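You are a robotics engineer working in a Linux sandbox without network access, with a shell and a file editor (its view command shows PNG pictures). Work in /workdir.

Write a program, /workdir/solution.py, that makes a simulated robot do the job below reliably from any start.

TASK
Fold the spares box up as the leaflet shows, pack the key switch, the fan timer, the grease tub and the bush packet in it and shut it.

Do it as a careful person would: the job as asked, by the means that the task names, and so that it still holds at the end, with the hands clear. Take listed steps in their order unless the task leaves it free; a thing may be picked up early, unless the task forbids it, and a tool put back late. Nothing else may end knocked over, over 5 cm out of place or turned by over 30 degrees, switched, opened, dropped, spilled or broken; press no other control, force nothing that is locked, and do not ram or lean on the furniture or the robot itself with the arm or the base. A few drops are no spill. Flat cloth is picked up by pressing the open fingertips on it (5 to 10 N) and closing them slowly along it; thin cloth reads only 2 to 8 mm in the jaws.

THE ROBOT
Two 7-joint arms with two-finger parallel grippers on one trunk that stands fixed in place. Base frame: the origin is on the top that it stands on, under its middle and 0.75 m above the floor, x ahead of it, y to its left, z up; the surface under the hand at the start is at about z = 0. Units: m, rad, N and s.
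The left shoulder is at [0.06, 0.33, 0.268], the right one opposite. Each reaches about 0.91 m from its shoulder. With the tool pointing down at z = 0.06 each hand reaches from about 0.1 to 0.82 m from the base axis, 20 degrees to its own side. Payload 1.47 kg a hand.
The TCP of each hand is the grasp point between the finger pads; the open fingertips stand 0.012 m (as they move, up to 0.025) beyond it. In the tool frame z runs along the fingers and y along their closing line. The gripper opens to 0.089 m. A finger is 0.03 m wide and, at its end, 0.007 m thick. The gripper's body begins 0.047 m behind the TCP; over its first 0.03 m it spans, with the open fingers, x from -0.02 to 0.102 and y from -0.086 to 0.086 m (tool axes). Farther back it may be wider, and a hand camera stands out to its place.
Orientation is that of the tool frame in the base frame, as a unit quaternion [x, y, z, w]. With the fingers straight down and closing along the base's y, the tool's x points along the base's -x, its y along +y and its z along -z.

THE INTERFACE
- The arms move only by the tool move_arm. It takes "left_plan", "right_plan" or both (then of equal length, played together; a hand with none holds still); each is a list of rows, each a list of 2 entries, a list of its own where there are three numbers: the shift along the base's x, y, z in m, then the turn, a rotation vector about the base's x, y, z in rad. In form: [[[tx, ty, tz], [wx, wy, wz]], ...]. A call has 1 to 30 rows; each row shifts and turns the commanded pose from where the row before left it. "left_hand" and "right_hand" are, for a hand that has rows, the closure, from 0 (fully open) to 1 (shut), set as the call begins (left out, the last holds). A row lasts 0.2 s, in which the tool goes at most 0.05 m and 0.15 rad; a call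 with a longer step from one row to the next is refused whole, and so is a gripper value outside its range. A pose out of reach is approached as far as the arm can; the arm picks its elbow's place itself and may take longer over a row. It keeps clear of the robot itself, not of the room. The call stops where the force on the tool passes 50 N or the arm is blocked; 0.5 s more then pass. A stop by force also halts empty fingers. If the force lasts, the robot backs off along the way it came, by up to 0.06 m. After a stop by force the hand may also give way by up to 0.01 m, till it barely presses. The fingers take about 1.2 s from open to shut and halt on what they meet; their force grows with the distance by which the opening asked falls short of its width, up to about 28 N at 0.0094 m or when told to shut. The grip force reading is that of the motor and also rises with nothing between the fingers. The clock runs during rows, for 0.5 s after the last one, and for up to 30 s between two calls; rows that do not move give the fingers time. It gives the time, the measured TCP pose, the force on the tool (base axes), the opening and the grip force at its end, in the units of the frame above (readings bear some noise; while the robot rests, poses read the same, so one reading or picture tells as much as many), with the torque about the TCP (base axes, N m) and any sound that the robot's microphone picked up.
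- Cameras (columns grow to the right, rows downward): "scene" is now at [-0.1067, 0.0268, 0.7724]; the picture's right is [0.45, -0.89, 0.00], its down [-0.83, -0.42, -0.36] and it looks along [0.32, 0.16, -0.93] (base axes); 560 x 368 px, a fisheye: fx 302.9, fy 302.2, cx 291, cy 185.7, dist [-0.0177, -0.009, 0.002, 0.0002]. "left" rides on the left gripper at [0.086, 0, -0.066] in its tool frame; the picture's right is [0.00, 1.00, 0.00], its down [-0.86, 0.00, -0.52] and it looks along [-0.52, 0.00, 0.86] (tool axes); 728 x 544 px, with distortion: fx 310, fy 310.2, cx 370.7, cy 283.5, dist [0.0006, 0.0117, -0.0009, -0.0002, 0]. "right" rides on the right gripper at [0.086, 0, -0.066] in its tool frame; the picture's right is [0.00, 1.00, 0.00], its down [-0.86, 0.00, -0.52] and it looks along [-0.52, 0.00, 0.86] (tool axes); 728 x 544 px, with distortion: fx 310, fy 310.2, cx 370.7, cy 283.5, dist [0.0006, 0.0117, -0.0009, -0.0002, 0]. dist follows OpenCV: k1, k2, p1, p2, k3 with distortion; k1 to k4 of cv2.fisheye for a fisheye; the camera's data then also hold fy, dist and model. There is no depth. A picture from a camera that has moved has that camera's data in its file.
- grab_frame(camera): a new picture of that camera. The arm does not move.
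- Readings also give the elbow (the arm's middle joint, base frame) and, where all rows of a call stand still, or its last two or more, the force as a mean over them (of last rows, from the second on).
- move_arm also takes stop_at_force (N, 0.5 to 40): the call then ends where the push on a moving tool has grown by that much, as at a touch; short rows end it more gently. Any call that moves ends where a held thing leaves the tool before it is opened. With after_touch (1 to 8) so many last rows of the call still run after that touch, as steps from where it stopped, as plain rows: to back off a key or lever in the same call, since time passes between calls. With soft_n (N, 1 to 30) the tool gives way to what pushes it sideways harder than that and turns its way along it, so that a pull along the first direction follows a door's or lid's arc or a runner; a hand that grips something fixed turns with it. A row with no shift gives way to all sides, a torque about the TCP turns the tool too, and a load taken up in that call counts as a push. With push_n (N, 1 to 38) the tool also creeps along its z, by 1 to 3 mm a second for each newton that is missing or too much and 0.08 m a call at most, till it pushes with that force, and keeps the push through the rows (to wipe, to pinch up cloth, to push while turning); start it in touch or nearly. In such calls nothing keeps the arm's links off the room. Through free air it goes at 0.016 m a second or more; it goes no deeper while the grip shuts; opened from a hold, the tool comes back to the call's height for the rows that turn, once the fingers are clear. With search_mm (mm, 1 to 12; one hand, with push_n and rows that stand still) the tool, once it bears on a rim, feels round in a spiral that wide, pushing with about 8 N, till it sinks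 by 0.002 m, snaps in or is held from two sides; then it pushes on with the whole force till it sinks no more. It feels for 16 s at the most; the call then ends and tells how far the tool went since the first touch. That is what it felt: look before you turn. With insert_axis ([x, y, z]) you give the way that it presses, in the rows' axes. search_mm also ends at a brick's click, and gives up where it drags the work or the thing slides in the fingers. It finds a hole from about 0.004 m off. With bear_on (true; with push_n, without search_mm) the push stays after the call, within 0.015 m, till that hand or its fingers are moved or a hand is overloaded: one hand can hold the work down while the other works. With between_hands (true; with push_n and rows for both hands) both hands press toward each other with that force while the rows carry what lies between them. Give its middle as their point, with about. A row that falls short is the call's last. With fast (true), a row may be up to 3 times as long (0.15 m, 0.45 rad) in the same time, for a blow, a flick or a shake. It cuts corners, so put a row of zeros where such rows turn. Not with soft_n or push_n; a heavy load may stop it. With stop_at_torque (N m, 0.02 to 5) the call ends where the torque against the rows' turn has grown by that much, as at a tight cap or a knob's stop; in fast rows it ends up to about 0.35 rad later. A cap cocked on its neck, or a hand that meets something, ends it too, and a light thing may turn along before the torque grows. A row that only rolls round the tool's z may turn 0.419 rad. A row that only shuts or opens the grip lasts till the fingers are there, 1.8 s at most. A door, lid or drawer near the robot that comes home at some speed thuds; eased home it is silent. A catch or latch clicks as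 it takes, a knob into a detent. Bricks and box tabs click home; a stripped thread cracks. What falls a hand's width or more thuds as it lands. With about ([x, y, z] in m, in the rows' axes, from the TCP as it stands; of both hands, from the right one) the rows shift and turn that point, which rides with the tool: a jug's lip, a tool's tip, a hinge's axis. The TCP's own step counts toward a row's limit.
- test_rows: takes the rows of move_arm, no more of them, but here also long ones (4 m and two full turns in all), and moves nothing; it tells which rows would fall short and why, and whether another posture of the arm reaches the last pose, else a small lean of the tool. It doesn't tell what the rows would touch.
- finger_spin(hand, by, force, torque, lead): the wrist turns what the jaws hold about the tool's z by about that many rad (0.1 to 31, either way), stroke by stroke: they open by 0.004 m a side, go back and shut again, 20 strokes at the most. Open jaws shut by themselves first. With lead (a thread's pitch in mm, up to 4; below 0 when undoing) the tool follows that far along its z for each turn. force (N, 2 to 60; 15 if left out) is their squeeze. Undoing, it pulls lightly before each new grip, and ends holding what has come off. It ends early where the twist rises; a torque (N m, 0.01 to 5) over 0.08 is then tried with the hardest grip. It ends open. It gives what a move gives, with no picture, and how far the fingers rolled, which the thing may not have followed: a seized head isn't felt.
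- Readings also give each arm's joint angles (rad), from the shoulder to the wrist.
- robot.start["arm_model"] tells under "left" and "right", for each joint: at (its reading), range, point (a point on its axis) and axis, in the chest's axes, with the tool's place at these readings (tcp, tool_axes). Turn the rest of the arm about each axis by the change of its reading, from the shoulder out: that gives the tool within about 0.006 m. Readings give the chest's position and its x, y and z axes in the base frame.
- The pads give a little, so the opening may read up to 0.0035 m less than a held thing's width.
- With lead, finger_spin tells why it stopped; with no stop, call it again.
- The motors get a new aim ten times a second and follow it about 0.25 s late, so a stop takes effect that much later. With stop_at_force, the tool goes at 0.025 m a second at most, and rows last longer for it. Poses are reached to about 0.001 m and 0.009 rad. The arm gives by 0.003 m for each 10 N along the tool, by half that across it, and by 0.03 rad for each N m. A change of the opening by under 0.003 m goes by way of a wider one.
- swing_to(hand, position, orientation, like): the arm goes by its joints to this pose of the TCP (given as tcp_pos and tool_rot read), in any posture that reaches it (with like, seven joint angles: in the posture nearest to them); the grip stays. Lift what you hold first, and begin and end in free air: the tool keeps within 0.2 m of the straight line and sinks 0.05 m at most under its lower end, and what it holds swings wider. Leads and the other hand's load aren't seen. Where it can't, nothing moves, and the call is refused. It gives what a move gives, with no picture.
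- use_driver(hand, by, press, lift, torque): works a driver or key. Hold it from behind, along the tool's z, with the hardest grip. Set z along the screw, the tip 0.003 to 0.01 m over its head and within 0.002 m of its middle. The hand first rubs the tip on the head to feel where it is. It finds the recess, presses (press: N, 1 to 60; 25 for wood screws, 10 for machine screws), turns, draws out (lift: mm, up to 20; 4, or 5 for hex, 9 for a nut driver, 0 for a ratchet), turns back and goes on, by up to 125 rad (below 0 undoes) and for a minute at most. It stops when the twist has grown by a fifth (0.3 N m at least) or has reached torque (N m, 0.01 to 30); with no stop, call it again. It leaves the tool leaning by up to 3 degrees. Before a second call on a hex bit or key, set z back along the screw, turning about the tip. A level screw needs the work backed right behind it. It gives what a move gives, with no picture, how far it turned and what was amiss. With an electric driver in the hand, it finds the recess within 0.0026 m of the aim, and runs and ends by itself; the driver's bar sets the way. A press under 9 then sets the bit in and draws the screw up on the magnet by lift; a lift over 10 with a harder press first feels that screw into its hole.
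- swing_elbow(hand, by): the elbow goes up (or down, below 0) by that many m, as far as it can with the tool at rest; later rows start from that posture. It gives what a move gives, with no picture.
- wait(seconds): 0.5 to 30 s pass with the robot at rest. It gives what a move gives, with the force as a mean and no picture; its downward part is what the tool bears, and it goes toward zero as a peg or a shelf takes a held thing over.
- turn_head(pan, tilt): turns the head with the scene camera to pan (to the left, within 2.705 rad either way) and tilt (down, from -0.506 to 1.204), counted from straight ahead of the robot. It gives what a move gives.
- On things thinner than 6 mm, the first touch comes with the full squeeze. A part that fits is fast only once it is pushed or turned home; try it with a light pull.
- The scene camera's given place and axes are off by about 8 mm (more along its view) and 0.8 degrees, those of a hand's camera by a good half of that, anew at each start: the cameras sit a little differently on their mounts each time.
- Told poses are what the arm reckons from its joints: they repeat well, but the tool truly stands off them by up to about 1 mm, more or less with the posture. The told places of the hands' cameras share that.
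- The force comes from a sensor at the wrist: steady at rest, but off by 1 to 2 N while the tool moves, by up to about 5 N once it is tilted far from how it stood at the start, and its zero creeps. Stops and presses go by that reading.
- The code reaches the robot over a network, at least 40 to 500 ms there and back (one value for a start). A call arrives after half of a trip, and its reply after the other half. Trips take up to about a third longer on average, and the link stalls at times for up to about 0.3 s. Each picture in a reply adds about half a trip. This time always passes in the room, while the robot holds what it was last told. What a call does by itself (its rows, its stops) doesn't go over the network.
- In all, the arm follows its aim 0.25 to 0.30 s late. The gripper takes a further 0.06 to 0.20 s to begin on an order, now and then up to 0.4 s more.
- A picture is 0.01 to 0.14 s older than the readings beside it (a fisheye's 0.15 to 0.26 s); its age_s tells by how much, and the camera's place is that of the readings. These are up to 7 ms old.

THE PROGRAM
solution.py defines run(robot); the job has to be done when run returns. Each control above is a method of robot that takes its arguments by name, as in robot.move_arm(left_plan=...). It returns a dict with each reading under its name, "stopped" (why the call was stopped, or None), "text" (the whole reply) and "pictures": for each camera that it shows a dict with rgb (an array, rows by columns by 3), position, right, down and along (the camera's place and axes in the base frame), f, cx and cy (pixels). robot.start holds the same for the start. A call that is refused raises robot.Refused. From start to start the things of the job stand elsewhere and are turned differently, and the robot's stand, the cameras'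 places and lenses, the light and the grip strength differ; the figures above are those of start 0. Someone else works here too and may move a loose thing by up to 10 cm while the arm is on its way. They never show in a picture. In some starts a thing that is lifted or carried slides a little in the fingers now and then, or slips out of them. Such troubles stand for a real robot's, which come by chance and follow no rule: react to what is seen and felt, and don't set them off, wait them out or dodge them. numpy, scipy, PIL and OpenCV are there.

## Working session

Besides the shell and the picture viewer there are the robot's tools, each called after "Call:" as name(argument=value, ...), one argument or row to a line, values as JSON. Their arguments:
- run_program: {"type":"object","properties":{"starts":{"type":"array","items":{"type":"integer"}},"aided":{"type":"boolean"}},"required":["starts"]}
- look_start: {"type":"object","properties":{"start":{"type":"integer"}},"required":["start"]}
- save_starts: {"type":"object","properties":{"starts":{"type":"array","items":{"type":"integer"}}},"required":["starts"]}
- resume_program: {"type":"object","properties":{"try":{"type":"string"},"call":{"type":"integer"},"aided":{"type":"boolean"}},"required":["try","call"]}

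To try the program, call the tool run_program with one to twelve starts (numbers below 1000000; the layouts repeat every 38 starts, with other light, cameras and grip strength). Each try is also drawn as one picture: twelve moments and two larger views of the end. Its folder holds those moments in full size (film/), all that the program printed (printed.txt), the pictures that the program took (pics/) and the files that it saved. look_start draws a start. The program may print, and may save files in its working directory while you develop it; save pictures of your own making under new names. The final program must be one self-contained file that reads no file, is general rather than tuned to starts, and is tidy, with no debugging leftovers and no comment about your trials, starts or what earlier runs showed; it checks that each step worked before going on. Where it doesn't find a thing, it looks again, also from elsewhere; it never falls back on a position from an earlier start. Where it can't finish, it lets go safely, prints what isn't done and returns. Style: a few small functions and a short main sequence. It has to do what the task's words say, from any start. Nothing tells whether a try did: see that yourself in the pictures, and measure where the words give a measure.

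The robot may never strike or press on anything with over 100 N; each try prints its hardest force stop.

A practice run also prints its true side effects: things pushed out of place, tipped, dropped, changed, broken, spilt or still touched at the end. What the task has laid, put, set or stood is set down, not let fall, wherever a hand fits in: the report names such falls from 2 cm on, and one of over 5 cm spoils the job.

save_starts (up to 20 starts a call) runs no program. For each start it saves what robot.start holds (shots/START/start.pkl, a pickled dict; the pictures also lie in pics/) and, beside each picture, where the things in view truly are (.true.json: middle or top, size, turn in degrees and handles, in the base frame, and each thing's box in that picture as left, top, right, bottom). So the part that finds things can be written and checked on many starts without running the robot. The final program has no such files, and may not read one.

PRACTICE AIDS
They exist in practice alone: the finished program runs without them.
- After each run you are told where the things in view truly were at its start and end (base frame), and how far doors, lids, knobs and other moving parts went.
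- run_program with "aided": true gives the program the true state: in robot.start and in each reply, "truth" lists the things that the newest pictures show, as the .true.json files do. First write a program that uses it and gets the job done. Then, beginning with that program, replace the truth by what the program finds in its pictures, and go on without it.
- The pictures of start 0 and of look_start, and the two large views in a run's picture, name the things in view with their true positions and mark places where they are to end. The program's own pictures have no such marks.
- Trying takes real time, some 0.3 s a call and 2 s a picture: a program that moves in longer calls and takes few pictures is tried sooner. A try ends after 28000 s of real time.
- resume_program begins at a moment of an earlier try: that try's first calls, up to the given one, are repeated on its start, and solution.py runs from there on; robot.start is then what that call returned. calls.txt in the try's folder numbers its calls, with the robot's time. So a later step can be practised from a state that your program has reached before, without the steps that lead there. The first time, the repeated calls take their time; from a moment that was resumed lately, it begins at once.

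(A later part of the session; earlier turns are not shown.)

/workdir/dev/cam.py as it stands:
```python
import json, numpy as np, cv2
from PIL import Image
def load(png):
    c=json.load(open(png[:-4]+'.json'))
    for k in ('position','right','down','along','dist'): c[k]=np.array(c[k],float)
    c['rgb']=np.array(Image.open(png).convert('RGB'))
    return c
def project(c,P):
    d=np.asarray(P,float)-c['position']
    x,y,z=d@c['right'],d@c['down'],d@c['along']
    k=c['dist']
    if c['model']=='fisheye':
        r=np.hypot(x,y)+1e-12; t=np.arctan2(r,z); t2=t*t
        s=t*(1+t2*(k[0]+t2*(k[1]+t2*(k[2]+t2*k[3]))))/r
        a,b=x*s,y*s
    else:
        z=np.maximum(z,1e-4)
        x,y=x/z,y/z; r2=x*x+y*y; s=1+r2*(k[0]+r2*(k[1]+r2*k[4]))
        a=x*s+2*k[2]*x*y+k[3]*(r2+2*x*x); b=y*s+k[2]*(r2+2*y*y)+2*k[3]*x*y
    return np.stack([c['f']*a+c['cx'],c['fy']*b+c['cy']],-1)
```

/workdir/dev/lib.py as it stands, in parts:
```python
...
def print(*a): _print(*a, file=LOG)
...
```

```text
truly, at the start (base frame, m): spares box middle [0.208, 0.154, 0.002], turned -175.0 degrees; key switch middle [0.173, 0.508, 0.022], turned -3.0 degrees; spares box inside top [0.208, 0.152, 0.003], turned -175.0 degrees; fan timer middle [0.163, 0.599, 0.024], turned -3.0 degrees; grease tub middle [0.258, 0.599, 0.022], turned -3.0 degrees; bush packet middle [0.27, 0.508, 0.019], turned 87.0 degrees; spares box left lid wing middle [0.323, -0.023, 0.002], turned to 0.0 degrees (shut 90.0, open 0.0); spares box left back ear middle [0.325, 0.07, 0.002], turned to 0.0 degrees (shut 90.0, open 0.0); spares box lid middle [0.224, -0.029, 0.002], turned to 0.0 degrees (shut 90.0, open 0.0); spares box back wall middle [0.216, 0.06, 0.002], turned to -0.0 degrees (shut 90.0, open 0.0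); rim cap middle [0.442, 0.025, 0.645], turned -90.0 degrees; rim cap middle [0.442, -0.02, 0.645], turned -90.0 degrees; rim cap middle [0.442, 0.07, 0.645], turned -90.0 degrees; spares box left side middle [0.317, 0.163, 0.002], turned to 0.0 degrees (shut 90.0, open 0.0); spares box lid flap middle [0.231, -0.113, 0.002], turned to 0.0 degrees (shut 90.0, open 0.0); hub cap middle [0.44, -0.085, 0.649], turned -90.0 degrees
truly, at the end (base frame, m): spares box wall top middle [0.356, 0.265, 0.047], turned to 86.0 degrees (shut 90.0, open 0.0); spares box lid middle [0.357, 0.189, 0.05], turned to 90.2 degrees (shut 90.0, open 0.0); spares box lid flap middle [0.356, 0.257, 0.035], turned to 88.7 degrees (shut 90.0, open 0.0); spares box inner wall middle [0.356, 0.261, 0.025], turned to 93.0 degrees (shut 90.0, open 0.0); spares box front wall middle [0.356, 0.268, 0.024], turned to 89.4 degrees (shut 90.0, open 0.0); spares box right lid wing middle [0.274, 0.192, 0.033], turned to 87.4 degrees (shut 90.0, open 0.0); spares box left lid wing middle [0.439, 0.193, 0.033], turned to 87.5 degrees (shut 90.0, open 0.0); spares box back wall middle [0.357, 0.124, 0.024], turned to 86.9 degrees (shut 90.0, open 0.0); spares box right side middle [0.27, 0.196, 0.024], turned to 89.2 degrees (shut 90.0, open 0.0); spares box left side middle [0.443, 0.197, 0.024], turned to 89.3 degrees (shut 90.0, open 0.0); box leaflet middle [0.598, 0.246, 0.133], turned -94.0 degrees; blue work shorts middle [0.39, -0.255, 0.029], its own corners (two of the hem, then the upper outer ends) [[0.356, -0.301, 0.002], [0.452, -0.29, 0.001], [0.458, -0.295, 0.035], [0.391, -0.342, 0.001]], the middle of its top edge [0.479, -0.243, 0.055], 24% lying open; rim cap middle [0.442, 0.025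, 0.645], turned -90.0 degrees; rim cap middle [0.442, 0.07, 0.645], turned -90.0 degrees; rim cap middle [0.442, -0.02, 0.645], turned -90.0 degrees; fan vane middle [0.442, 0.28, 0.655], turned 0.0 degrees
truly, parts that move: spares box left lid wing turns from 90 (shut) to 0 (open) degrees: 0 at the start, 0 to 150.5 on the way, 87.5 at the end; spares box left back ear turns from 90 (shut) to 0 (open) degrees: 0 at the start, -27.8 to 167.8 on the way, 89.3 at the end; spares box lid turns from 90 (shut) to 0 (open) degrees: 0 at the start, -0.2 to 90.8 on the way, 90.2 at the end; spares box back wall turns from 90 (shut) to 0 (open) degrees: -0 at the start, -0.7 to 90.7 on the way, 86.9 at the end; spares box left side turns from 90 (shut) to 0 (open) degrees: 0 at the start, -0.1 to 146.2 on the way, 89.3 at the end; spares box lid flap turns from 90 (shut) to 0 (open) degrees: 0 at the start, 0 to 135.4 on the way, 88.7 at the end; spares box right lid wing turns from 90 (shut) to 0 (open) degrees: 0 at the start, 0 to 146.8 on the way, 87.4 at the end; spares box right back ear turns from 90 (shut) to 0 (open) degrees: 0 at the start, -20.3 to 150.2 on the way, 89.3 at the end

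start 294: the program ran to its end; ended at 951 s after 523 calls; force stops 0; side effects: none; picture: runs/057_start294/film.png
truly, at the start (base frame, m): spares box middle [0.119, 0.163, 0.002], turned -175.0 degrees; key switch middle [0.253, 0.646, 0.022], turned -175.0 degrees; spares box inside top [0.119, 0.162, 0.003], turned -175.0 degrees; fan timer middle [0.276, 0.557, 0.024], turned -175.0 degrees; grease tub middle [0.181, 0.544, 0.022], turned -175.0 degrees; bush packet middle [0.156, 0.632, 0.019], turned -85.0 degrees; box leaflet middle [0.59, 0.199, 0.133], turned -93.0 degrees; spares tray middle [0.222, 0.593, 0.007], turned -175.0 degrees; spares box left back ear middle [0.236, 0.08, 0.002], turned to 0.0 degrees (shut 90.0, open 0.0); spares box left lid wing middle [0.234, -0.013, 0.002], turned to 0.0 degrees (shut 90.0, open 0.0); rim cap middle [0.442, 0.07, 0.645], turned -90.0 degrees; spares box left side middle [0.228, 0.173, 0.002], turned to 0.0 degrees (shut 90.0, open 0.0); rim cap middle [0.442, 0.025, 0.645], turned -90.0 degrees; rim cap middle [0.442, -0.02, 0.645], turned -90.0 degrees; spinner nut middle [0.522, 0.125, 0.649], turned -90.0 degrees; fan vane middle [0.442, 0.14, 0.655], turned 0.0 degrees
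truly, at the end (base frame, m): spares box wall top middle [0.354, 0.264, 0.047], turned to 86.5 degrees (shut 90.0, open 0.0); spares box lid middle [0.353, 0.188, 0.05], turned to 90.2 degrees (shut 90.0, open 0.0); spares box lid flap middle [0.354, 0.256, 0.035], turned to 88.7 degrees (shut 90.0, open 0.0); spares box inner wall middle [0.354, 0.26, 0.025], turned to 92.6 degrees (shut 90.0, open 0.0); spares box front wall middle [0.354, 0.267, 0.024], turned to 89.3 degrees (shut 90.0, open 0.0); spares box right lid wing middle [0.27, 0.192, 0.033], turned to 87.4 degrees (shut 90.0, open 0.0); spares box left lid wing middle [0.436, 0.191, 0.033], turned to 87.5 degrees (shut 90.0, open 0.0); spares box back wall middle [0.353, 0.123, 0.024], turned to 86.9 degrees (shut 90.0, open 0.0); spares box right side middle [0.266, 0.196, 0.024], turned to 89.2 degrees (shut 90.0, open 0.0); spares box left side middle [0.44, 0.195, 0.024], turned to 89.3 degrees (shut 90.0, open 0.0); box leaflet middle [0.59, 0.199, 0.133], turned -93.0 degrees; blue work shorts middle [0.39, -0.255, 0.029], its own corners (two of the hem, then the upper outer ends) [[0.356, -0.301, 0.002], [0.452, -0.29, 0.001], [0.458, -0.296, 0.035], [0.391, -0.342, 0.001]], the middle of its top edge [0.479, -0.243, 0.055], 24% lying open; rim cap middle [0.442, 0.025, 0.645], turned -90.0 degrees; rim cap middle [0.442, 0.07, 0.645], turned -90.0 degrees; rim cap middle [0.442, -0.02, 0.645], turned -90.0 degrees; fan vane middle [0.442, 0.28, 0.655], turned 0.0 degrees
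truly, parts that move: spares box left back ear turns from 90 (shut) to 0 (open) degrees: 0 at the start, -27.7 to 171.4 on the way, 89.3 at the end; spares box left lid wing turns from 90 (shut) to 0 (open) degrees: 0 at the start, 0 to 150.4 on the way, 87.5 at the end; spares box left side turns from 90 (shut) to 0 (open) degrees: 0 at the start, -0.1 to 146.3 on the way, 89.3 at the end; spares box back wall turns from 90 (shut) to 0 (open) degrees: -0 at the start, -0.6 to 90.7 on the way, 86.9 at the end; spares box lid turns from 90 (shut) to 0 (open) degrees: 0 at the start, -0.2 to 91 on the way, 90.2 at the end; spares box left front ear turns from 90 (shut) to 0 (open) degrees: -0 at the start, -27.8 to 164.1 on the way, 89.6 at the end; spares box lid flap turns from 90 (shut) to 0 (open) degrees: 0 at the start, 0 to 134.9 on the way, 88.7 at the end; spares box front wall turns from 90 (shut) to 0 (open) degrees: -0 at the start, -0 to 92.1 on the way, 89.3 at the end

start 311: the program ran to its end; ended at 1129 s after 537 calls; force stops 0; side effects: none; picture: runs/057_start311/film.png
truly, at the start (base frame, m): spares box middle [0.192, -0.145, 0.002], turned -100.0 degrees; key switch middle [0.311, 0.335, 0.022], turned -163.0 degrees; spares box inside top [0.193, -0.145, 0.003], turned -100.0 degrees; fan timer middle [0.351, 0.253, 0.024], turned -163.0 degrees; grease tub middle [0.262, 0.221, 0.022], turned -163.0 degrees; bush packet middle [0.219, 0.302, 0.019], turned -73.0 degrees; box leaflet middle [0.607, -0.035, 0.133], turned -92.0 degrees; spares box left lid wing middle [0.392, -0.08, 0.002], turned to 0.0 degrees (shut 90.0, open 0.0); spares box left back ear middle [0.303, -0.054, 0.002], turned to 0.0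 degrees (shut 90.0, open 0.0); rim cap middle [0.442, 0.28, 0.645], turned -90.0 degrees; spares tray middle [0.292, 0.277, 0.007], turned -163.0 degrees; spares box lid middle [0.372, -0.177, 0.002], turned to 0.0 degrees (shut 90.0, open 0.0); spares box left side middle [0.211, -0.038, 0.002], turned to 0.0 degrees (shut 90.0, open 0.0); spares box lid flap middle [0.456, -0.191, 0.002], turned to 0.0 degrees (shut 90.0, open 0.0); rim cap middle [0.442, 0.235, 0.645], turned -90.0 degrees; spares box back wall middle [0.285, -0.161, 0.002], turned to -0.0 degrees (shut 90.0, open 0.0)
truly, at the end (base frame, m): spares box inside top [0.358, 0.058, 0.003], turned -180.0 degrees; spares box wall top middle [0.357, 0.129, 0.047], turned to 85.8 degrees (shut 90.0, open 0.0); spares box lid middle [0.358, 0.053, 0.046], turned to 92.4 degrees (shut 90.0, open 0.0); spares box lid flap middle [0.357, 0.121, 0.028], turned to 87.2 degrees (shut 90.0, open 0.0); spares box inner wall middle [0.357, 0.125, 0.025], turned to 93.2 degrees (shut 90.0, open 0.0); spares box front wall middle [0.357, 0.132, 0.024], turned to 89.4 degrees (shut 90.0, open 0.0); spares box back wall middle [0.358, -0.012, 0.024], turned to 87.6 degrees (shut 90.0, open 0.0); spares box right lid wing middle [0.275, 0.056, 0.03], turned to 87.8 degrees (shut 90.0, open 0.0); spares box left lid wing middle [0.44, 0.057, 0.03], turned to 87.5 degrees (shut 90.0, open 0.0); spares box right side middle [0.271, 0.06, 0.024], turned to 89.3 degrees (shut 90.0, open 0.0); spares box left side middle [0.444, 0.061, 0.024], turned to 89.4 degrees (shut 90.0, open 0.0); box leaflet middle [0.607, -0.035, 0.133], turned -92.0 degrees; spares tray middle [0.292, 0.277, 0.007], turned -163.0 degrees;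 rim cap middle [0.442, 0.19, 0.645], turned -90.0 degrees; fan vane middle [0.442, -0.09, 0.655], turned 0.0 degrees; fan vane middle [0.442, 0.12, 0.655], turned 0.0 degrees
truly, parts that move: spares box left lid wing turns from 90 (shut) to 0 (open) degrees: 0 at the start, 0 to 147.8 on the way, 87.5 at the end; spares box left back ear turns from 90 (shut) to 0 (open) degrees: 0 at the start, -28.8 to 168 on the way, 92.7 at the end; spares box lid turns from 90 (shut) to 0 (open) degrees: 0 at the start, -0.2 to 92.4 on the way, 92.4 at the end; spares box left side turns from 90 (shut) to 0 (open) degrees: 0 at the start, -0.1 to 147 on the way, 89.4 at the end; spares box lid flap turns from 90 (shut) to 0 (open) degrees: 0 at the start, 0 to 134.4 on the way, 87.2 at the end; spares box back wall turns from 90 (shut) to 0 (open) degrees: -0 at the start, -0.2 to 90.8 on the way, 87.6 at the end; spares box left front ear turns from 90 (shut) to 0 (open) degrees: -0 at the start, -28.9 to 168.2 on the way, 89.6 at the end; spares box front wall turns from 90 (shut) to 0 (open) degrees: -0 at the start, -0 to 91.6 on the way, 89.4 at the end

start 321: the program ran to its end; ended at 1138 s after 540 calls; force stops 0; side effects: none; picture: runs/057_start321/film.png
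truly, at the start (base frame, m): spares box middle [0.187, 0.155, 0.002], turned -110.0 degrees; key switch middle [0.152, 0.638, 0.022], turned -86.0 degrees; spares box inside top [0.188, 0.154, 0.003], turned -110.0 degrees; fan timer middle [0.24, 0.66, 0.024], turned -86.0 degrees; grease tub middle [0.252, 0.566, 0.022], turned -86.0 degrees; bush packet middle [0.164, 0.542, 0.019], turned 4.0 degrees; box leaflet middle [0.611, 0.207, 0.133], turned -89.0 degrees; spares box lid flap middle [0.438, 0.064, 0.002], turned to 0.0 degrees (shut 90.0, open 0.0); spares box lid middle [0.359, 0.093, 0.002], turned to 0.0 degrees (shut 90.0, open 0.0); spares box left lid wing middle [0.395, 0.185, 0.002], turned to 0.0 degrees (shut 90.0, open 0.0); spares box right lid wing middle [0.328, -0.001, 0.002], turned to 0.0 degrees (shut 90.0, open 0.0); spares tray middle [0.204, 0.607, 0.007], turned -86.0 degrees; spares box back wall middle [0.275, 0.123, 0.002], turned to -0.0 degrees (shut 90.0, open 0.0); spares box left back ear middle [0.312, 0.226, 0.002], turned to 0.0 degrees (shut 90.0, open 0.0); spares box right back ear middle [0.238, 0.021, 0.002], turned to 0.0 degrees (shut 90.0, open 0.0); rim cap middle [0.442, 0.07, 0.645], turned -90.0 degrees
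truly, at the end (base frame, m): spares box wall top middle [0.355, 0.248, 0.047], turned to 86.6 degrees (shut 90.0, open 0.0); spares box lid middle [0.354, 0.172, 0.047], turned to 91.9 degrees (shut 90.0, open 0.0); spares box lid flap middle [0.355, 0.239, 0.03], turned to 87.5 degrees (shut 90.0, open 0.0); spares box inner wall middle [0.355, 0.244, 0.025], turned to 92.5 degrees (shut 90.0, open 0.0); spares box front wall middle [0.355, 0.251, 0.024], turned to 89.4 degrees (shut 90.0, open 0.0); spares box back wall middle [0.353, 0.106, 0.024], turned to 87.2 degrees (shut 90.0, open 0.0); spares box right lid wing middle [0.271, 0.176, 0.031], turned to 87.5 degrees (shut 90.0, open 0.0); spares box left lid wing middle [0.437, 0.174, 0.031], turned to 87.9 degrees (shut 90.0, open 0.0); spares box right side middle [0.267, 0.18, 0.024], turned to 89.3 degrees (shut 90.0, open 0.0); spares box left side middle [0.441, 0.178, 0.024], turned to 89.5 degrees (shut 90.0, open 0.0); box leaflet middle [0.611, 0.207, 0.133], turned -89.0 degrees; blue work shorts middle [0.391, -0.253, 0.028], its own corners (two of the hem, then the upper outer ends) [[0.356, -0.301, 0.002], [0.452, -0.29, 0.001], [0.458, -0.295, 0.036], [0.391, -0.342, 0.001]], the middle of its top edge [0.48, -0.24, 0.053], 24% lying open; rim cap middle [0.442, 0.025, 0.645], turned -90.0 degrees; rim cap middle [0.442, -0.02, 0.645], turned -90.0 degrees; rim cap middle [0.442, 0.07, 0.645], turned -90.0 degrees; fan vane middle [0.442, 0.21, 0.655], turned 0.0 degrees
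truly, parts that move: spares box lid flap turns from 90 (shut) to 0 (open) degrees: 0 at the start, 0 to 134.8 on the way, 87.5 at the end; spares box lid turns from 90 (shut) to 0 (open) degrees: 0 at the start, -0.2 to 91.9 on the way, 91.9 at the end; spares box left lid wing turns from 90 (shut) to 0 (open) degrees: 0 at the start, 0 to 150 on the way, 87.9 at the end; spares box right lid wing turns from 90 (shut) to 0 (open) degrees: 0 at the start, -0.1 to 148.5 on the way, 87.5 at the end; spares box back wall turns from 90 (shut) to 0 (open) degrees: -0 at the start, -0.8 to 90.8 on the way, 87.2 at the end; spares box left back ear turns from 90 (shut) to 0 (open) degrees: 0 at the start, -27.9 to 170.4 on the way, 90.2 at the end; spares box right back ear turns from 90 (shut) to 0 (open) degrees: 0 at the start, -22.4 to 148.8 on the way, 89.3 at the end; spares box right side turns from 90 (shut) to 0 (open) degrees: 0 at the start, -0.1 to 144 on the way, 89.3 at the end

start 335: the program ran to its end; ended at 1068 s after 573 calls; force stops 0; side effects: none; picture: runs/057_start335/film.png
truly, at the start (base frame, m): spares box middle [0.165, -0.098, 0.002], turned -119.0 degrees; key switch middle [0.279, 0.314, 0.022], turned -178.0 degrees; spares box inside top [0.166, -0.099, 0.003], turned -119.0 degrees; fan timer middle [0.297, 0.225, 0.024], turned -178.0 degrees; grease tub middle [0.203, 0.216, 0.022], turned -178.0 degrees; bush packet middle [0.182, 0.306, 0.019], turned -88.0 degrees; box leaflet middle [0.608, -0.017, 0.133], turned -90.0 degrees; spares box left lid wing middle [0.375, -0.102, 0.002], turned to 0.0 degrees (shut 90.0, open 0.0); spares box left back ear middle [0.3, -0.049, 0.002], turned to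 0.0 degrees (shut 90.0, open 0.0); rim cap middle [0.442, 0.28, 0.645], turned -90.0 degrees; spares box left side middle [0.218, -0.003, 0.002], turned to 0.0 degrees (shut 90.0, open 0.0); spares tray middle [0.246, 0.263, 0.007], turned -178.0 degrees; rim cap middle [0.442, 0.235, 0.645], turned -90.0 degrees; spares box lid middle [0.325, -0.187, 0.002], turned to 0.0 degrees (shut 90.0, open 0.0); spares box lid flap middle [0.399, -0.229, 0.002], turned to 0.0 degrees (shut 90.0, open 0.0); spares box back wall middle [0.247, -0.144, 0.002], turned to -0.0 degrees (shut 90.0, open 0.0)
truly, at the end (base frame, m): spares box inside top [0.354, 0.056, 0.003], turned 179.0 degrees; spares box wall top middle [0.355, 0.126, 0.047], turned to 86.2 degrees (shut 90.0, open 0.0); spares box lid middle [0.354, 0.052, 0.045], turned to 91.7 degrees (shut 90.0, open 0.0); spares box lid flap middle [0.355, 0.119, 0.025], turned to 88.5 degrees (shut 90.0, open 0.0); spares box inner wall middle [0.355, 0.122, 0.025], turned to 92.9 degrees (shut 90.0, open 0.0); spares box front wall middle [0.355, 0.13, 0.024], turned to 89.4 degrees (shut 90.0, open 0.0); spares box back wall middle [0.353, -0.014, 0.024], turned to 89.6 degrees (shut 90.0, open 0.0); spares box right lid wing middle [0.271, 0.056, 0.028], turned to 87.5 degrees (shut 90.0, open 0.0); spares box left lid wing middle [0.437, 0.054, 0.028], turned to 87.6 degrees (shut 90.0, open 0.0); spares box right side middle [0.267, 0.059, 0.024], turned to 89.3 degrees (shut 90.0, open 0.0); spares box left side middle [0.441, 0.057, 0.024], turned to 89.4 degrees (shut 90.0, open 0.0); spares tray middle [0.246, 0.263, 0.007], turned -178.0 degrees; box leaflet middle [0.608, -0.017, 0.133], turned -90.0 degrees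; rim cap middle [0.442, 0.19, 0.645], turned -90.0 degrees; fan vane middle [0.442, -0.09, 0.655], turned 0.0 degrees; fan vane middle [0.442, 0.12, 0.655], turned 0.0 degrees
truly, parts that move: spares box left lid wing turns from 90 (shut) to 0 (open) degrees: 0 at the start, 0 to 148.7 on the way, 87.6 at the end; spares box left back ear turns from 90 (shut) to 0 (open) degrees: 0 at the start, -27.9 to 168.4 on the way, 95 at the end; spares box left side turns from 90 (shut) to 0 (open) degrees: 0 at the start, -0.1 to 146.8 on the way, 89.4 at the end; spares box lid turns from 90 (shut) to 0 (open) degrees: 0 at the start, -0.1 to 91.7 on the way, 91.7 at the end; spares box lid flap turns from 90 (shut) to 0 (open) degrees: 0 at the start, 0 to 135.6 on the way, 88.5 at the end; spares box back wall turns from 90 (shut) to 0 (open) degrees: -0 at the start, -0.2 to 90.8 on the way, 89.6 at the end; spares box left front ear turns from 90 (shut) to 0 (open) degrees: -0 at the start, -27.9 to 165.9 on the way, 89.6 at the end; spares box front wall turns from 90 (shut) to 0 (open) degrees: -0 at the start, -0.1 to 92 on the way, 89.4 at the end

start 344: the program ran to its end; ended at 917 s after 522 calls; force stops 0; side effects: none; picture: runs/057_start344/film.png
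truly, at the start (base frame, m): spares box middle [0.274, -0.196, 0.002], turned 178.0 degrees; key switch middle [0.286, 0.229, 0.022], turned -137.0 degrees; spares box inside top [0.274, -0.197, 0.003], turned 178.0 degrees; fan timer middle [0.358, 0.173, 0.024], turned -137.0 degrees; grease tub middle [0.291, 0.105, 0.022], turned -137.0 degrees; bush packet middle [0.218, 0.159, 0.019], turned -47.0 degrees; box leaflet middle [0.583, -0.294, 0.133], turned -92.0 degrees; spares box left front ear middle [0.387, -0.104, 0.002], turned to -0.0 degrees (shut 90.0, open 0.0); spares box left side middle [0.383, -0.2, 0.002], turned to 0.0 degrees (shut 90.0, open 0.0); spares tray middle [0.294, 0.168, 0.007], turned -137.0 degrees; spares box left back ear middle [0.379, -0.294, 0.002], turned to 0.0 degrees (shut 90.0, open 0.0); spares box front wall middle [0.278, -0.101, 0.002], turned to -0.0 degrees (shut 90.0, open 0.0); spares box wall top middle [0.279, -0.075, 0.002], turned to -0.0 degrees (shut 90.0, open 0.0); spares box inner wall middle [0.28, -0.05, 0.002], turned to 0.0 degrees (shut 90.0, open 0.0); spares box back wall middle [0.27, -0.29, 0.002], turned to -0.0 degrees (shut 90.0, open 0.0); spares box left lid wing middle [0.365, -0.386, 0.002], turned to 0.0 degrees (shut 90.0, open 0.0)
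truly, at the end (base frame, m): spares box inside top [0.358, -0.065, 0.003], turned 179.0 degrees; spares box wall top middle [0.359, 0.005, 0.047], turned to 84.0 degrees (shut 90.0, open 0.0); spares box lid middle [0.358, -0.069, 0.043], turned to 93.2 degrees (shut 90.0, open 0.0); spares box inner wall middle [0.359, 0.001, 0.025], turned to 95.0 degrees (shut 90.0, open 0.0); spares box front wall middle [0.359, 0.008, 0.024], turned to 89.4 degrees (shut 90.0, open 0.0); spares box lid flap middle [0.359, -0.002, 0.022], turned to 86.9 degrees (shut 90.0, open 0.0); spares box back wall middle [0.356, -0.135, 0.024], turned to 89.6 degrees (shut 90.0, open 0.0); spares box right lid wing middle [0.275, -0.065, 0.026], turned to 87.6 degrees (shut 90.0, open 0.0); spares box left lid wing middle [0.44, -0.069, 0.026], turned to 87.6 degrees (shut 90.0, open 0.0); spares box right side middle [0.271, -0.061, 0.024], turned to 89.5 degrees (shut 90.0, open 0.0); spares box left side middle [0.444, -0.066, 0.024], turned to 89.8 degrees (shut 90.0, open 0.0); box leaflet middle [0.583, -0.294, 0.133], turned -92.0 degrees; spares tray middle [0.294, 0.168, 0.007], turned -137.0 degrees; fan vane middle [0.442, 0.02, 0.655], turned 0.0 degrees; fan vane middle [0.442, -0.19, 0.655], turned 0.0 degrees; fan vane middle [0.442, -0.05, 0.655], turned 0.0 degrees
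truly, parts that move: spares box left front ear turns from 90 (shut) to 0 (open) degrees: -0 at the start, -27.9 to 166.4 on the way, 89.6 at the end; spares box left side turns from 90 (shut) to 0 (open) degrees: 0 at the start, 0 to 146.8 on the way, 89.8 at the end; spares box left back ear turns from 90 (shut) to 0 (open) degrees: 0 at the start, -27.9 to 169.5 on the way, 95.2 at the end; spares box front wall turns from 90 (shut) to 0 (open) degrees: -0 at the start, -0 to 91.7 on the way, 89.4 at the end; spares box wall top turns from 90 (shut) to 0 (open) degrees: -0 at the start, -0.1 to 98.4 on the way, 84 at the end; spares box inner wall turns from 90 (shut) to 0 (open) degrees: 0 at the start, 0 to 108 on the way, 95 at the end; spares box back wall turns from 90 (shut) to 0 (open) degrees: -0 at the start, -0.3 to 90.8 on the way, 89.6 at the end; spares box left lid wing turns from 90 (shut) to 0 (open) degrees: 0 at the start, 0 to 147.9 on the way, 87.6 at the end
```

```bash
cd /workdir; ls runs/057_start219 runs/057_start219/pics | grep -v json | tr '\n' ' '; echo; awk '{printf "%s:%s:%s ", $1,$2,substr($4,1,2)} END {print ""}' runs/057_start219/calls.txt | cut -c1-2800; grep -h -E "carry|slide" runs/048_start29/log.txt | head; grep -A12 "== near side" runs/048_start29/log.txt | cut -c1-120
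```

```text
runs/057_start219: calls.txt film film.png pics printed.txt solution.py  runs/057_start219/pics: 000_left.png 000_right.png 000_scene.png 006_left.png 007_right.png 012_left.png 013_right.png 014_scene.png 020_left.png 021_right.png 026_right.png 039_right.png 043_right.png 054_right.png 058_right.png 069_right.png 074_right.png 085_right.png 089_right.png 094_right.png 099_right.png 103_left.png 108_left.png 112_left.png 116_left.png 117_right.png 148_left.png 149_right.png 158_left.png 159_right.png 192_left.png 193_right.png 204_left.png 205_right.png 215_left.png 216_right.png 229_left.png 230_right.png 241_left.png 242_right.png 
1:2.7:mo 2:4.1:tu 3:5.7:sw 4:7.2:sw 5:7.4:gr 6:7.8:gr 7:12.4:mo 8:13.4:mo 9:14.9:sw 10:15.1:gr 11:15.6:gr 12:16.0:gr 13:19.7:mo 14:20.6:mo 15:22.6:sw 16:24.2:sw 17:24.4:gr 18:24.8:gr 19:31.7:mo 20:32.7:mo 21:34.4:sw 22:34.6:gr 23:37.6:mo 24:38.5:mo 25:40.3:mo 26:47.1:mo 27:53.8:mo 28:57.2:mo 29:59.8:mo 30:60.7:mo 31:60.9:gr 32:66.9:mo 33:67.8:mo 34:68.0:gr 35:71.0:mo 36:72.0:mo 37:73.8:mo 38:80.5:mo 39:83.3:mo 40:85.9:mo 41:86.8:mo 42:87.0:gr 43:90.7:mo 44:91.7:mo 45:91.9:gr 46:96.5:mo 47:97.4:mo 48:99.2:mo 49:106.0:mo 50:110.6:mo 51:113.1:mo 52:114.1:mo 53:114.3:gr 54:118.7:mo 55:119.6:mo 56:121.0:sw 57:121.2:gr 58:124.1:mo 59:125.1:mo 60:126.9:mo 61:133.7:mo 62:138.2:mo 63:140.8:mo 64:141.7:mo 65:141.9:gr 66:145.1:mo 67:146.0:mo 68:147.4:sw 69:147.6:gr 70:150.6:mo 71:151.5:mo 72:153.0:sw 73:153.2:gr 74:156.1:mo 75:157.1:mo 76:158.6:sw 77:158.8:gr 78:163.8:mo 79:164.8:mo 80:166.2:sw 81:166.4:gr 82:169.4:mo 83:170.3:mo 84:171.6:sw 85:171.8:gr 86:174.8:mo 87:175.7:mo 88:176.9:sw 89:177.1:gr 90:182.5:mo 91:183.4:mo 92:183.6:gr 93:184.0:gr 94:190.4:mo 95:191.3:mo 96:192.7:mo 97:194.1:mo 98:195.2:mo 99:196.4:mo 100:197.7:mo 101:199.6:mo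 102:201.4:mo 103:202.6:mo 104:203.7:mo 105:204.9:mo 106:206.0:mo 107:207.2:mo 108:208.8:mo 109:210.5:mo 110:213.7:mo 111:215.8:mo 112:220.6:mo 113:222.4:mo 114:224.1:mo 115:225.9:mo 116:227.7:mo 117:230.0:mo 118:235.3:mo 119:236.3:mo 120:236.5:gr 121:236.8:gr 122:242.3:mo 123:243.3:mo 124:245.8:mo 125:247.7:mo 126:249.8:mo 127:252.6:mo 128:253.6:mo 129:253.8:gr 130:254.1:gr 131:259.1:mo 132:261.9:mo 133:262.8:mo 134:264.2:mo 135:266.4:mo 136:268.3:mo 137:269.4:mo 138:270.8:mo 139:272.7:mo 140:274.4:mo 141:275.6:mo 142:276.8:mo 143:277.9:mo 144:279.1:mo 145:280.2:mo 146:281.8:mo 147:283.6:mo 148:286.8:mo 149:288.9:mo 150:293.7:mo 151:295.4:mo 152:297.2:mo 153:299.0:mo 154:300.7:mo 155:302.9:mo 156:305.2:mo 157:309.6:mo 158:310.6:mo 159:310.7:gr 160:311.1:gr 161:316.6:mo 162:320.1:mo 163:321.7:mo 164:323.2:mo 165:324.3:mo 166:325.9:mo 167:329.5:mo 168:330.4:mo 169:331.8:sw 170:332.0:gr 171:332.4:gr 172:337.1:mo 173:340.6:mo 174:342.2:mo 175:343.8:mo 176:345.3:mo 177:346.5:mo 178:350.7:mo 179:351.6:mo 180:351.8:gr 181:352.2:gr 182:357.2:mo 183:360.8:mo 184:362.3:mo 185:363.7:mo 186:364.9:mo 187:366.7:mo 188:368.2:mo 189:370.6:mo 190:373.4:mo 191:374.4:mo 192:375.8:sw 193:376.0:gr 194:376.4:gr 195:381.0:mo 196:384.8:mo 197:386.3:mo 198:387.8:mo 199:389.4:mo 200:390.6:mo 201:392.0:mo 202:395.4:mo 203:396.3:mo 204:396.5:gr 205:396.9:gr 206:398.9:mo 207:399.8:mo 
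[17] slide [ 240. -185.    0.] [103 -30] [ -35 -255] 26 [ 171.6 -165.5   26.7] 2.4
[30] slide [ 240. -185.    0.] [100  95] [  88 -195] 49 [ 240. -185.    0.] -20.0
[43] slide [ 240. -185.    0.] [ 45 138] [  88 -195] 49 [ 240. -185.    0.] -16.0
[55] slide [ 240. -185.    0.] [-45 138] [  88 -195] 49 [ 240. -185.    0.] -8.0
[67] slide [ 240. -185.    0.] [-45 138] [  88 -195] 49 [ 240. -185.    0.] -4.0
[78] slide [ 240. -185.    0.] [-45 138] [  35 -255] 49 [ 240. -185.    0.] 0.6
[111] slide [ 240. -185.    0.] [-45 138] [  35 -255] 49 [ 240. -185.    0.] -6.3
[155] carry [ 265. -190.  -10.] 8.0
[296] carry [245. -75.   0.] 8.0
[335] carry [300. -85.   0.] 5.9
[155] == near side t=320
[155] carry [ 265. -190.  -10.] 8.0
[158] pinch 2.8 [ 0.3  0.1 -0.1]
[164]   fit q=91 [ 262.5 -190.5   -9.7] err [0.5 0.5 0.3] FS=84/85 FFE=-11/-11 FBE=-11/-11
[170] pressed [-3.5  6.  26. ] [ 305.9 -148.3    4.4   60.4   14.7    0.4]
[171] bear [-4.7 10.4 35.8] [ 305.9 -148.5    4.2   60.4   14.6    0.3]
[178] edge 0.3 [-2.7 -0.1] [-10.8   1.6   1.5]
[179] lifted 12 [ 7.8 -3.6] -0.5
[180] lifted 27 [10.9 -5.6] -1.1
[181] lifted 63 [14.7 -5.4] -0.1
[182]   pried
[187] held 150.9 [-3.8 -1.7  7.5]
[192] scan 537 [242 240 244 246 249 256 262 266 274 287 526 533 319]
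```

View /workdir/runs/057_start219/film.png

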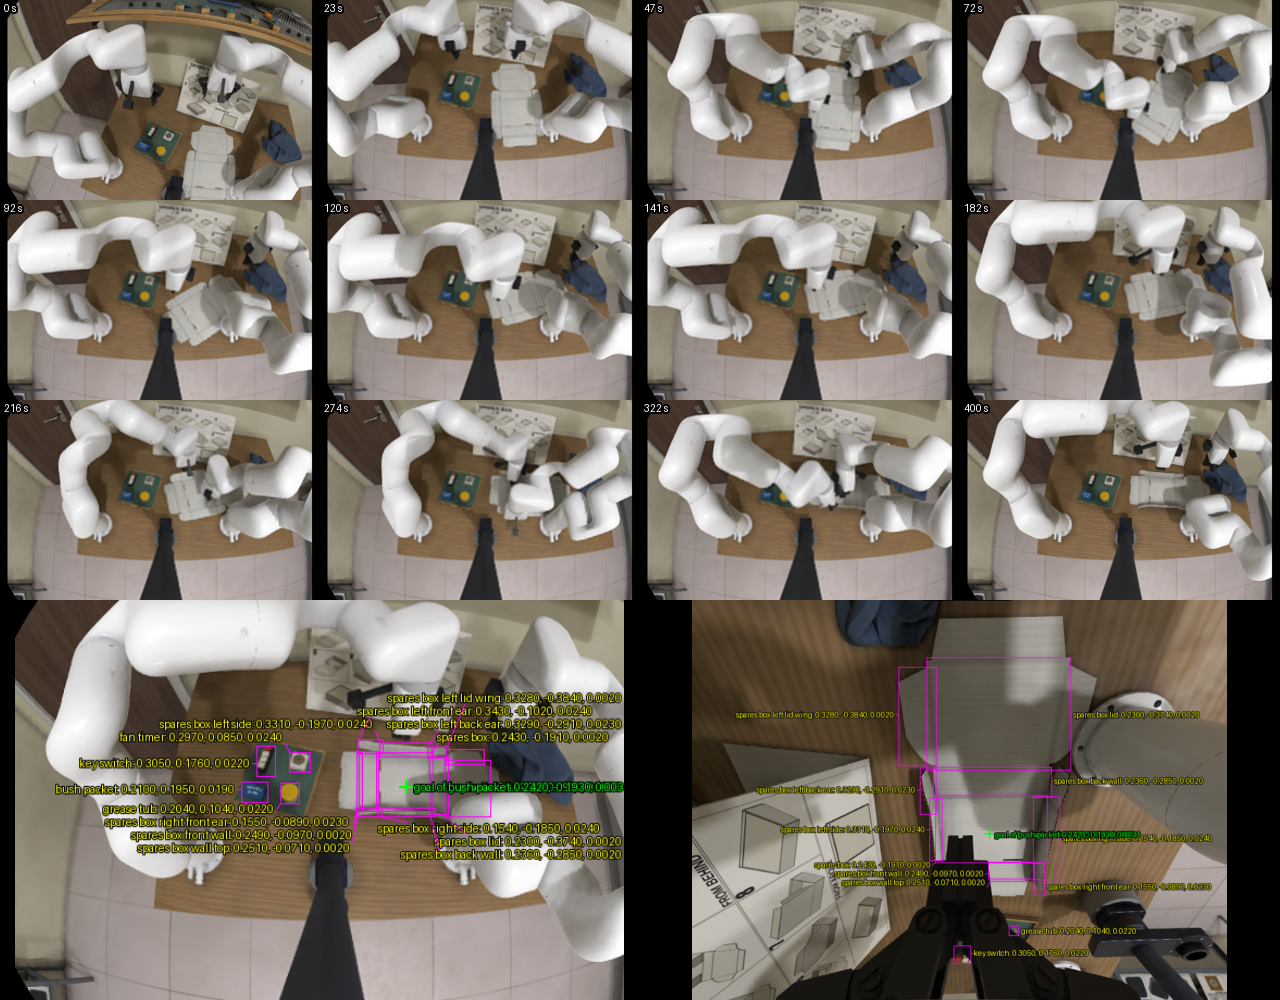

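```bash
cd /workdir && cat dev/dry.py | head -90; python3 - <<'E'
import glob,re,numpy as np
R=[]
for d in sorted(glob.glob('/workdir/runs/04[89]_*')+glob.glob('/workdir/runs/05[35]_*')):
    t=open(d+'/log.txt').read(); i=t.find('== near back ear')
    m=list(re.finditer(r'fit q=(\d+) \[([^\]]*)\]',t[:i]))[-1]; x,y,a=map(float,m[2].split())
    c=lambda p:complex(x,y)+p*np.exp(1j*np.radians(a))
    R.append((round(min(abs(c(-100-100j)-(60-330j)),abs(c(-100+100j)-(60+330j)))),int(d.split('start')[1])%38,round(x),round(y),round(a),t.count('== near back ear'),t.count('== near front ear')))
print(sorted(R)[:24])
E
```

```text
"""Plays solution.py on a robot without physics or vision and reports the least kinematic margins per call."""
import sys, pickle, glob, numpy as np, os, traceback
sys.path.insert(0,'/workdir/dev'); import kin
from scipy.spatial.transform import Rotation as Rot
from layouts import things
from cam import load
LIM=dict(arms=18,hands=0,ownL=20,ownR=20,pole=5,j4L=-3,j4R=-3,j7L=3,j7R=3)
class Fake:
    class Refused(Exception): pass
    def __init__(s,n):
        s.start=pickle.load(open(f'/workdir/shots/{n}/start.pkl','rb')); s.T=things(n); s.st=dict(s.start); s.n=0; s.start['truth']=list(s.T.values()); s.seen=set()
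    def pose(s,h): return np.array(s.st[h+'_tcp_pos']),Rot.from_quat(s.st[h+'_tool_rot']).as_matrix()
    def move_arm(s,**kw):
        s.n+=1; n=len(kw.get('left_plan') or kw.get('right_plan')); assert n<=30; w={}
        stop='stop_at_force' in kw; s.st['clock']+=0.6+0.2*n
        for i in range(n):
            for h in ('left','right'):
                if h+'_plan' in kw:
                    d,r=map(np.array,kw[h+'_plan'][i]); p,R=s.pose(h); roll=np.linalg.norm(np.cross(r,R[:,2]))<0.01 and np.linalg.norm(d)<1e-4
                    assert np.linalg.norm(d)<=0.05 and np.linalg.norm(r)<=(0.419 if roll else 0.15),(d,r)
                    if stop and s.step not in S.THINGS: d=d*0.45
                    s.st[h+'_tcp_pos']=list(p+d); s.st[h+'_tool_rot']=list((Rot.from_rotvec(r)*Rot.from_matrix(R)).as_quat())
                    if h+'_hand' in kw: s.st[h+'_width']=max(0.089*(1-kw[h+'_hand']),0.009)
            if (i%2==0 or i==n-1) and s.n>1:
                m=kin.check(s.pose('left'),s.pose('right'),s.st['left_width'],s.st['right_width'])
                for k,v in m.items(): w[k]=min(w.get(k,1e9),v)
        bad={k:round(v) for k,v in w.items() if v<LIM[k]}
        where=[f.name+':'+str(f.lineno) for f in traceback.extract_stack() if f.filename.endswith('solution.py') and f.name not in ('run','fold','fold_box','f','play','move','travel','hover','touch')]
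        if bad and (where[0],*bad) not in s.seen: s.seen.add((where[0],*bad)); print('  ',s.step,bad,*[np.round(s.pose(h)[0]*1e3) for h in ('left','right')],where[:2])
        return dict(s.st,stopped='touch' if stop else None,text='',truth=[],heard='click click' if kw.get('stop_at_force')==25 else '')
    def wait(s,**k): s.n+=1; return dict(s.st,text='')
    turn_head=wait
    def grab_frame(s,camera): return dict(s.st,text='')
    def swing_to(s,hand,position,orientation,like):
        s.st[hand+'_tcp_pos']=position; s.st[hand+'_tool_rot']=orientation; s.st[hand+'_joint angles']=like; s.st['clock']+=1.5; return dict(s.st,text='')
if __name__=='__main__':
    os.chdir('/tmp'); sys.path.insert(0,'/workdir'); import solution as S
    S.Arms.force=lambda s,h: np.array([0,0,20. if s.aim[h][2]<35 else 7.]); S.Bench.view=lambda s,c: None; S.Bench.update=lambda s,v,r=None,slack=0: True; S.fit_box=lambda v,b,f,slack: (b,f,1)
    S.search_thing=lambda v,t,a: [np.array([*(1000*np.array(f.T[k]['centre'][:2])),f.T[k]['yaw']]) for k in S.THINGS if S.THINGS[k] is t][0]
    S.still_there=lambda *a: True; S.Arms.width=lambda s,h: S.THINGS[f.step].width if f.step in S.THINGS else 9
    class V: mount=np.zeros(6); camera={'model':'x'}
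    S.Bench.view=lambda s,c: V
    for n in map(int,sys.argv[1:]):
        f=Fake(n); f.step='start'; S.mark=lambda b,name: (setattr(f,'step',name),f.places.append(tuple(b.box.round().astype(int).tolist())) if tuple(b.box.round()) not in f.places else 0); f.places=[]
        run=sorted(glob.glob('/workdir/runs/0[4-9]*_*')+glob.glob('/workdir/runs/037_*'))[::-1]; d=[r for r in run if int(r.split('start')[1])%38==n and ('037_' in r or os.path.exists(r+'/log.txt') and 'survey' in open(r+'/log.txt').read(600))]
        files=[x for x in sorted(glob.glob(d[0]+'/pics/*.png')) if '/000' not in x and 'scene' not in x][:6] if d else [f'/workdir/shots/{n}/pics/000_{c}.png' for c in ('scene','left','right')]
        S.TRUTH.clear(); S.Spy(f); views=[S.View(load(x),np.zeros(6)) for x in files]; S.search_box=lambda v,fo,l: S.true_box()
        if not hasattr(S,"fr"): S.fr=S.free_room; S.st=S.search_tray
        S.search_tray=lambda v: np.array([*(1000*np.mean([f.T[k]['centre'][:2] for k in S.THINGS],0)),f.T['key switch']['yaw']]); S.free_room=lambda v,b,fo,t: S.fr(views,b,fo,S.st(views))
        print('layout',n,d[0][-12:] if d else ''); S.run(f); print('   calls',f.n,'clock',round(f.st['clock']),f.places)
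[(105, 29, 264, -192, -9, 1, 1), (125, 5, 268, -164, -10, 1, 1), (125, 5, 279, -178, -9, 1, 2), (140, 27, 282, -162, 1, 1, 1), (143, 27, 285, -161, 0, 1, 1), (148, 4, 302, 192, -1, 2, 1), (149, 22, 289, -156, 0, 1, 1), (150, 21, 307, 202, 0, 1, 1), (154, 21, 311, 201, 0, 2, 1), (155, 4, 310, 192, 0, 1, 1), (155, 30, 311, -206, 1, 1, 1), (157, 18, 308, -182, 1, 1, 1), (158, 19, 299, -151, -11, 1, 1), (160, 18, 309, -177, 1, 1, 1), (160, 30, 316, -206, 1, 1, 1), (162, 25, 315, 186, 0, 2, 1), (163, 37, 318, 190, 0, 1, 1), (164, 25, 316, 180, 0, 1, 1), (165, 21, 322, 200, 0, 1, 1), (165, 37, 321, 191, 0, 1, 1), (168, 12, 305, -142, -8, 1, 1), (170, 13, 327, 206, -1, 1, 1), (171, 20, 326, 186, 0, 1, 1), (171, 28, 327, 196, 0, 2, 1)]
```

```bash
cd /workdir; ls; ls runs | tail -20; cmp solution.py /tmp/final_057.py && echo same; wc -l src/* solution.py
```

```text
dev
pics
runs
shots
solution.py
src
start0
055_start163
055_start165
055_start168
055_start173
055_start177
055_start179
055_start186
056_start186
057_start212
057_start219
057_start243
057_start251
057_start258
057_start283
057_start286
057_start294
057_start311
057_start321
057_start335
057_start344
same
   221 src/10_motion.py
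   210 src/20_vision.py
   110 src/24_table.py
    51 src/26_things.py
    89 src/28_bench.py
   482 src/30_ops.py
   126 src/40_pack.py
    34 src/90_main.py
  1278 solution.py
  2601 total
```

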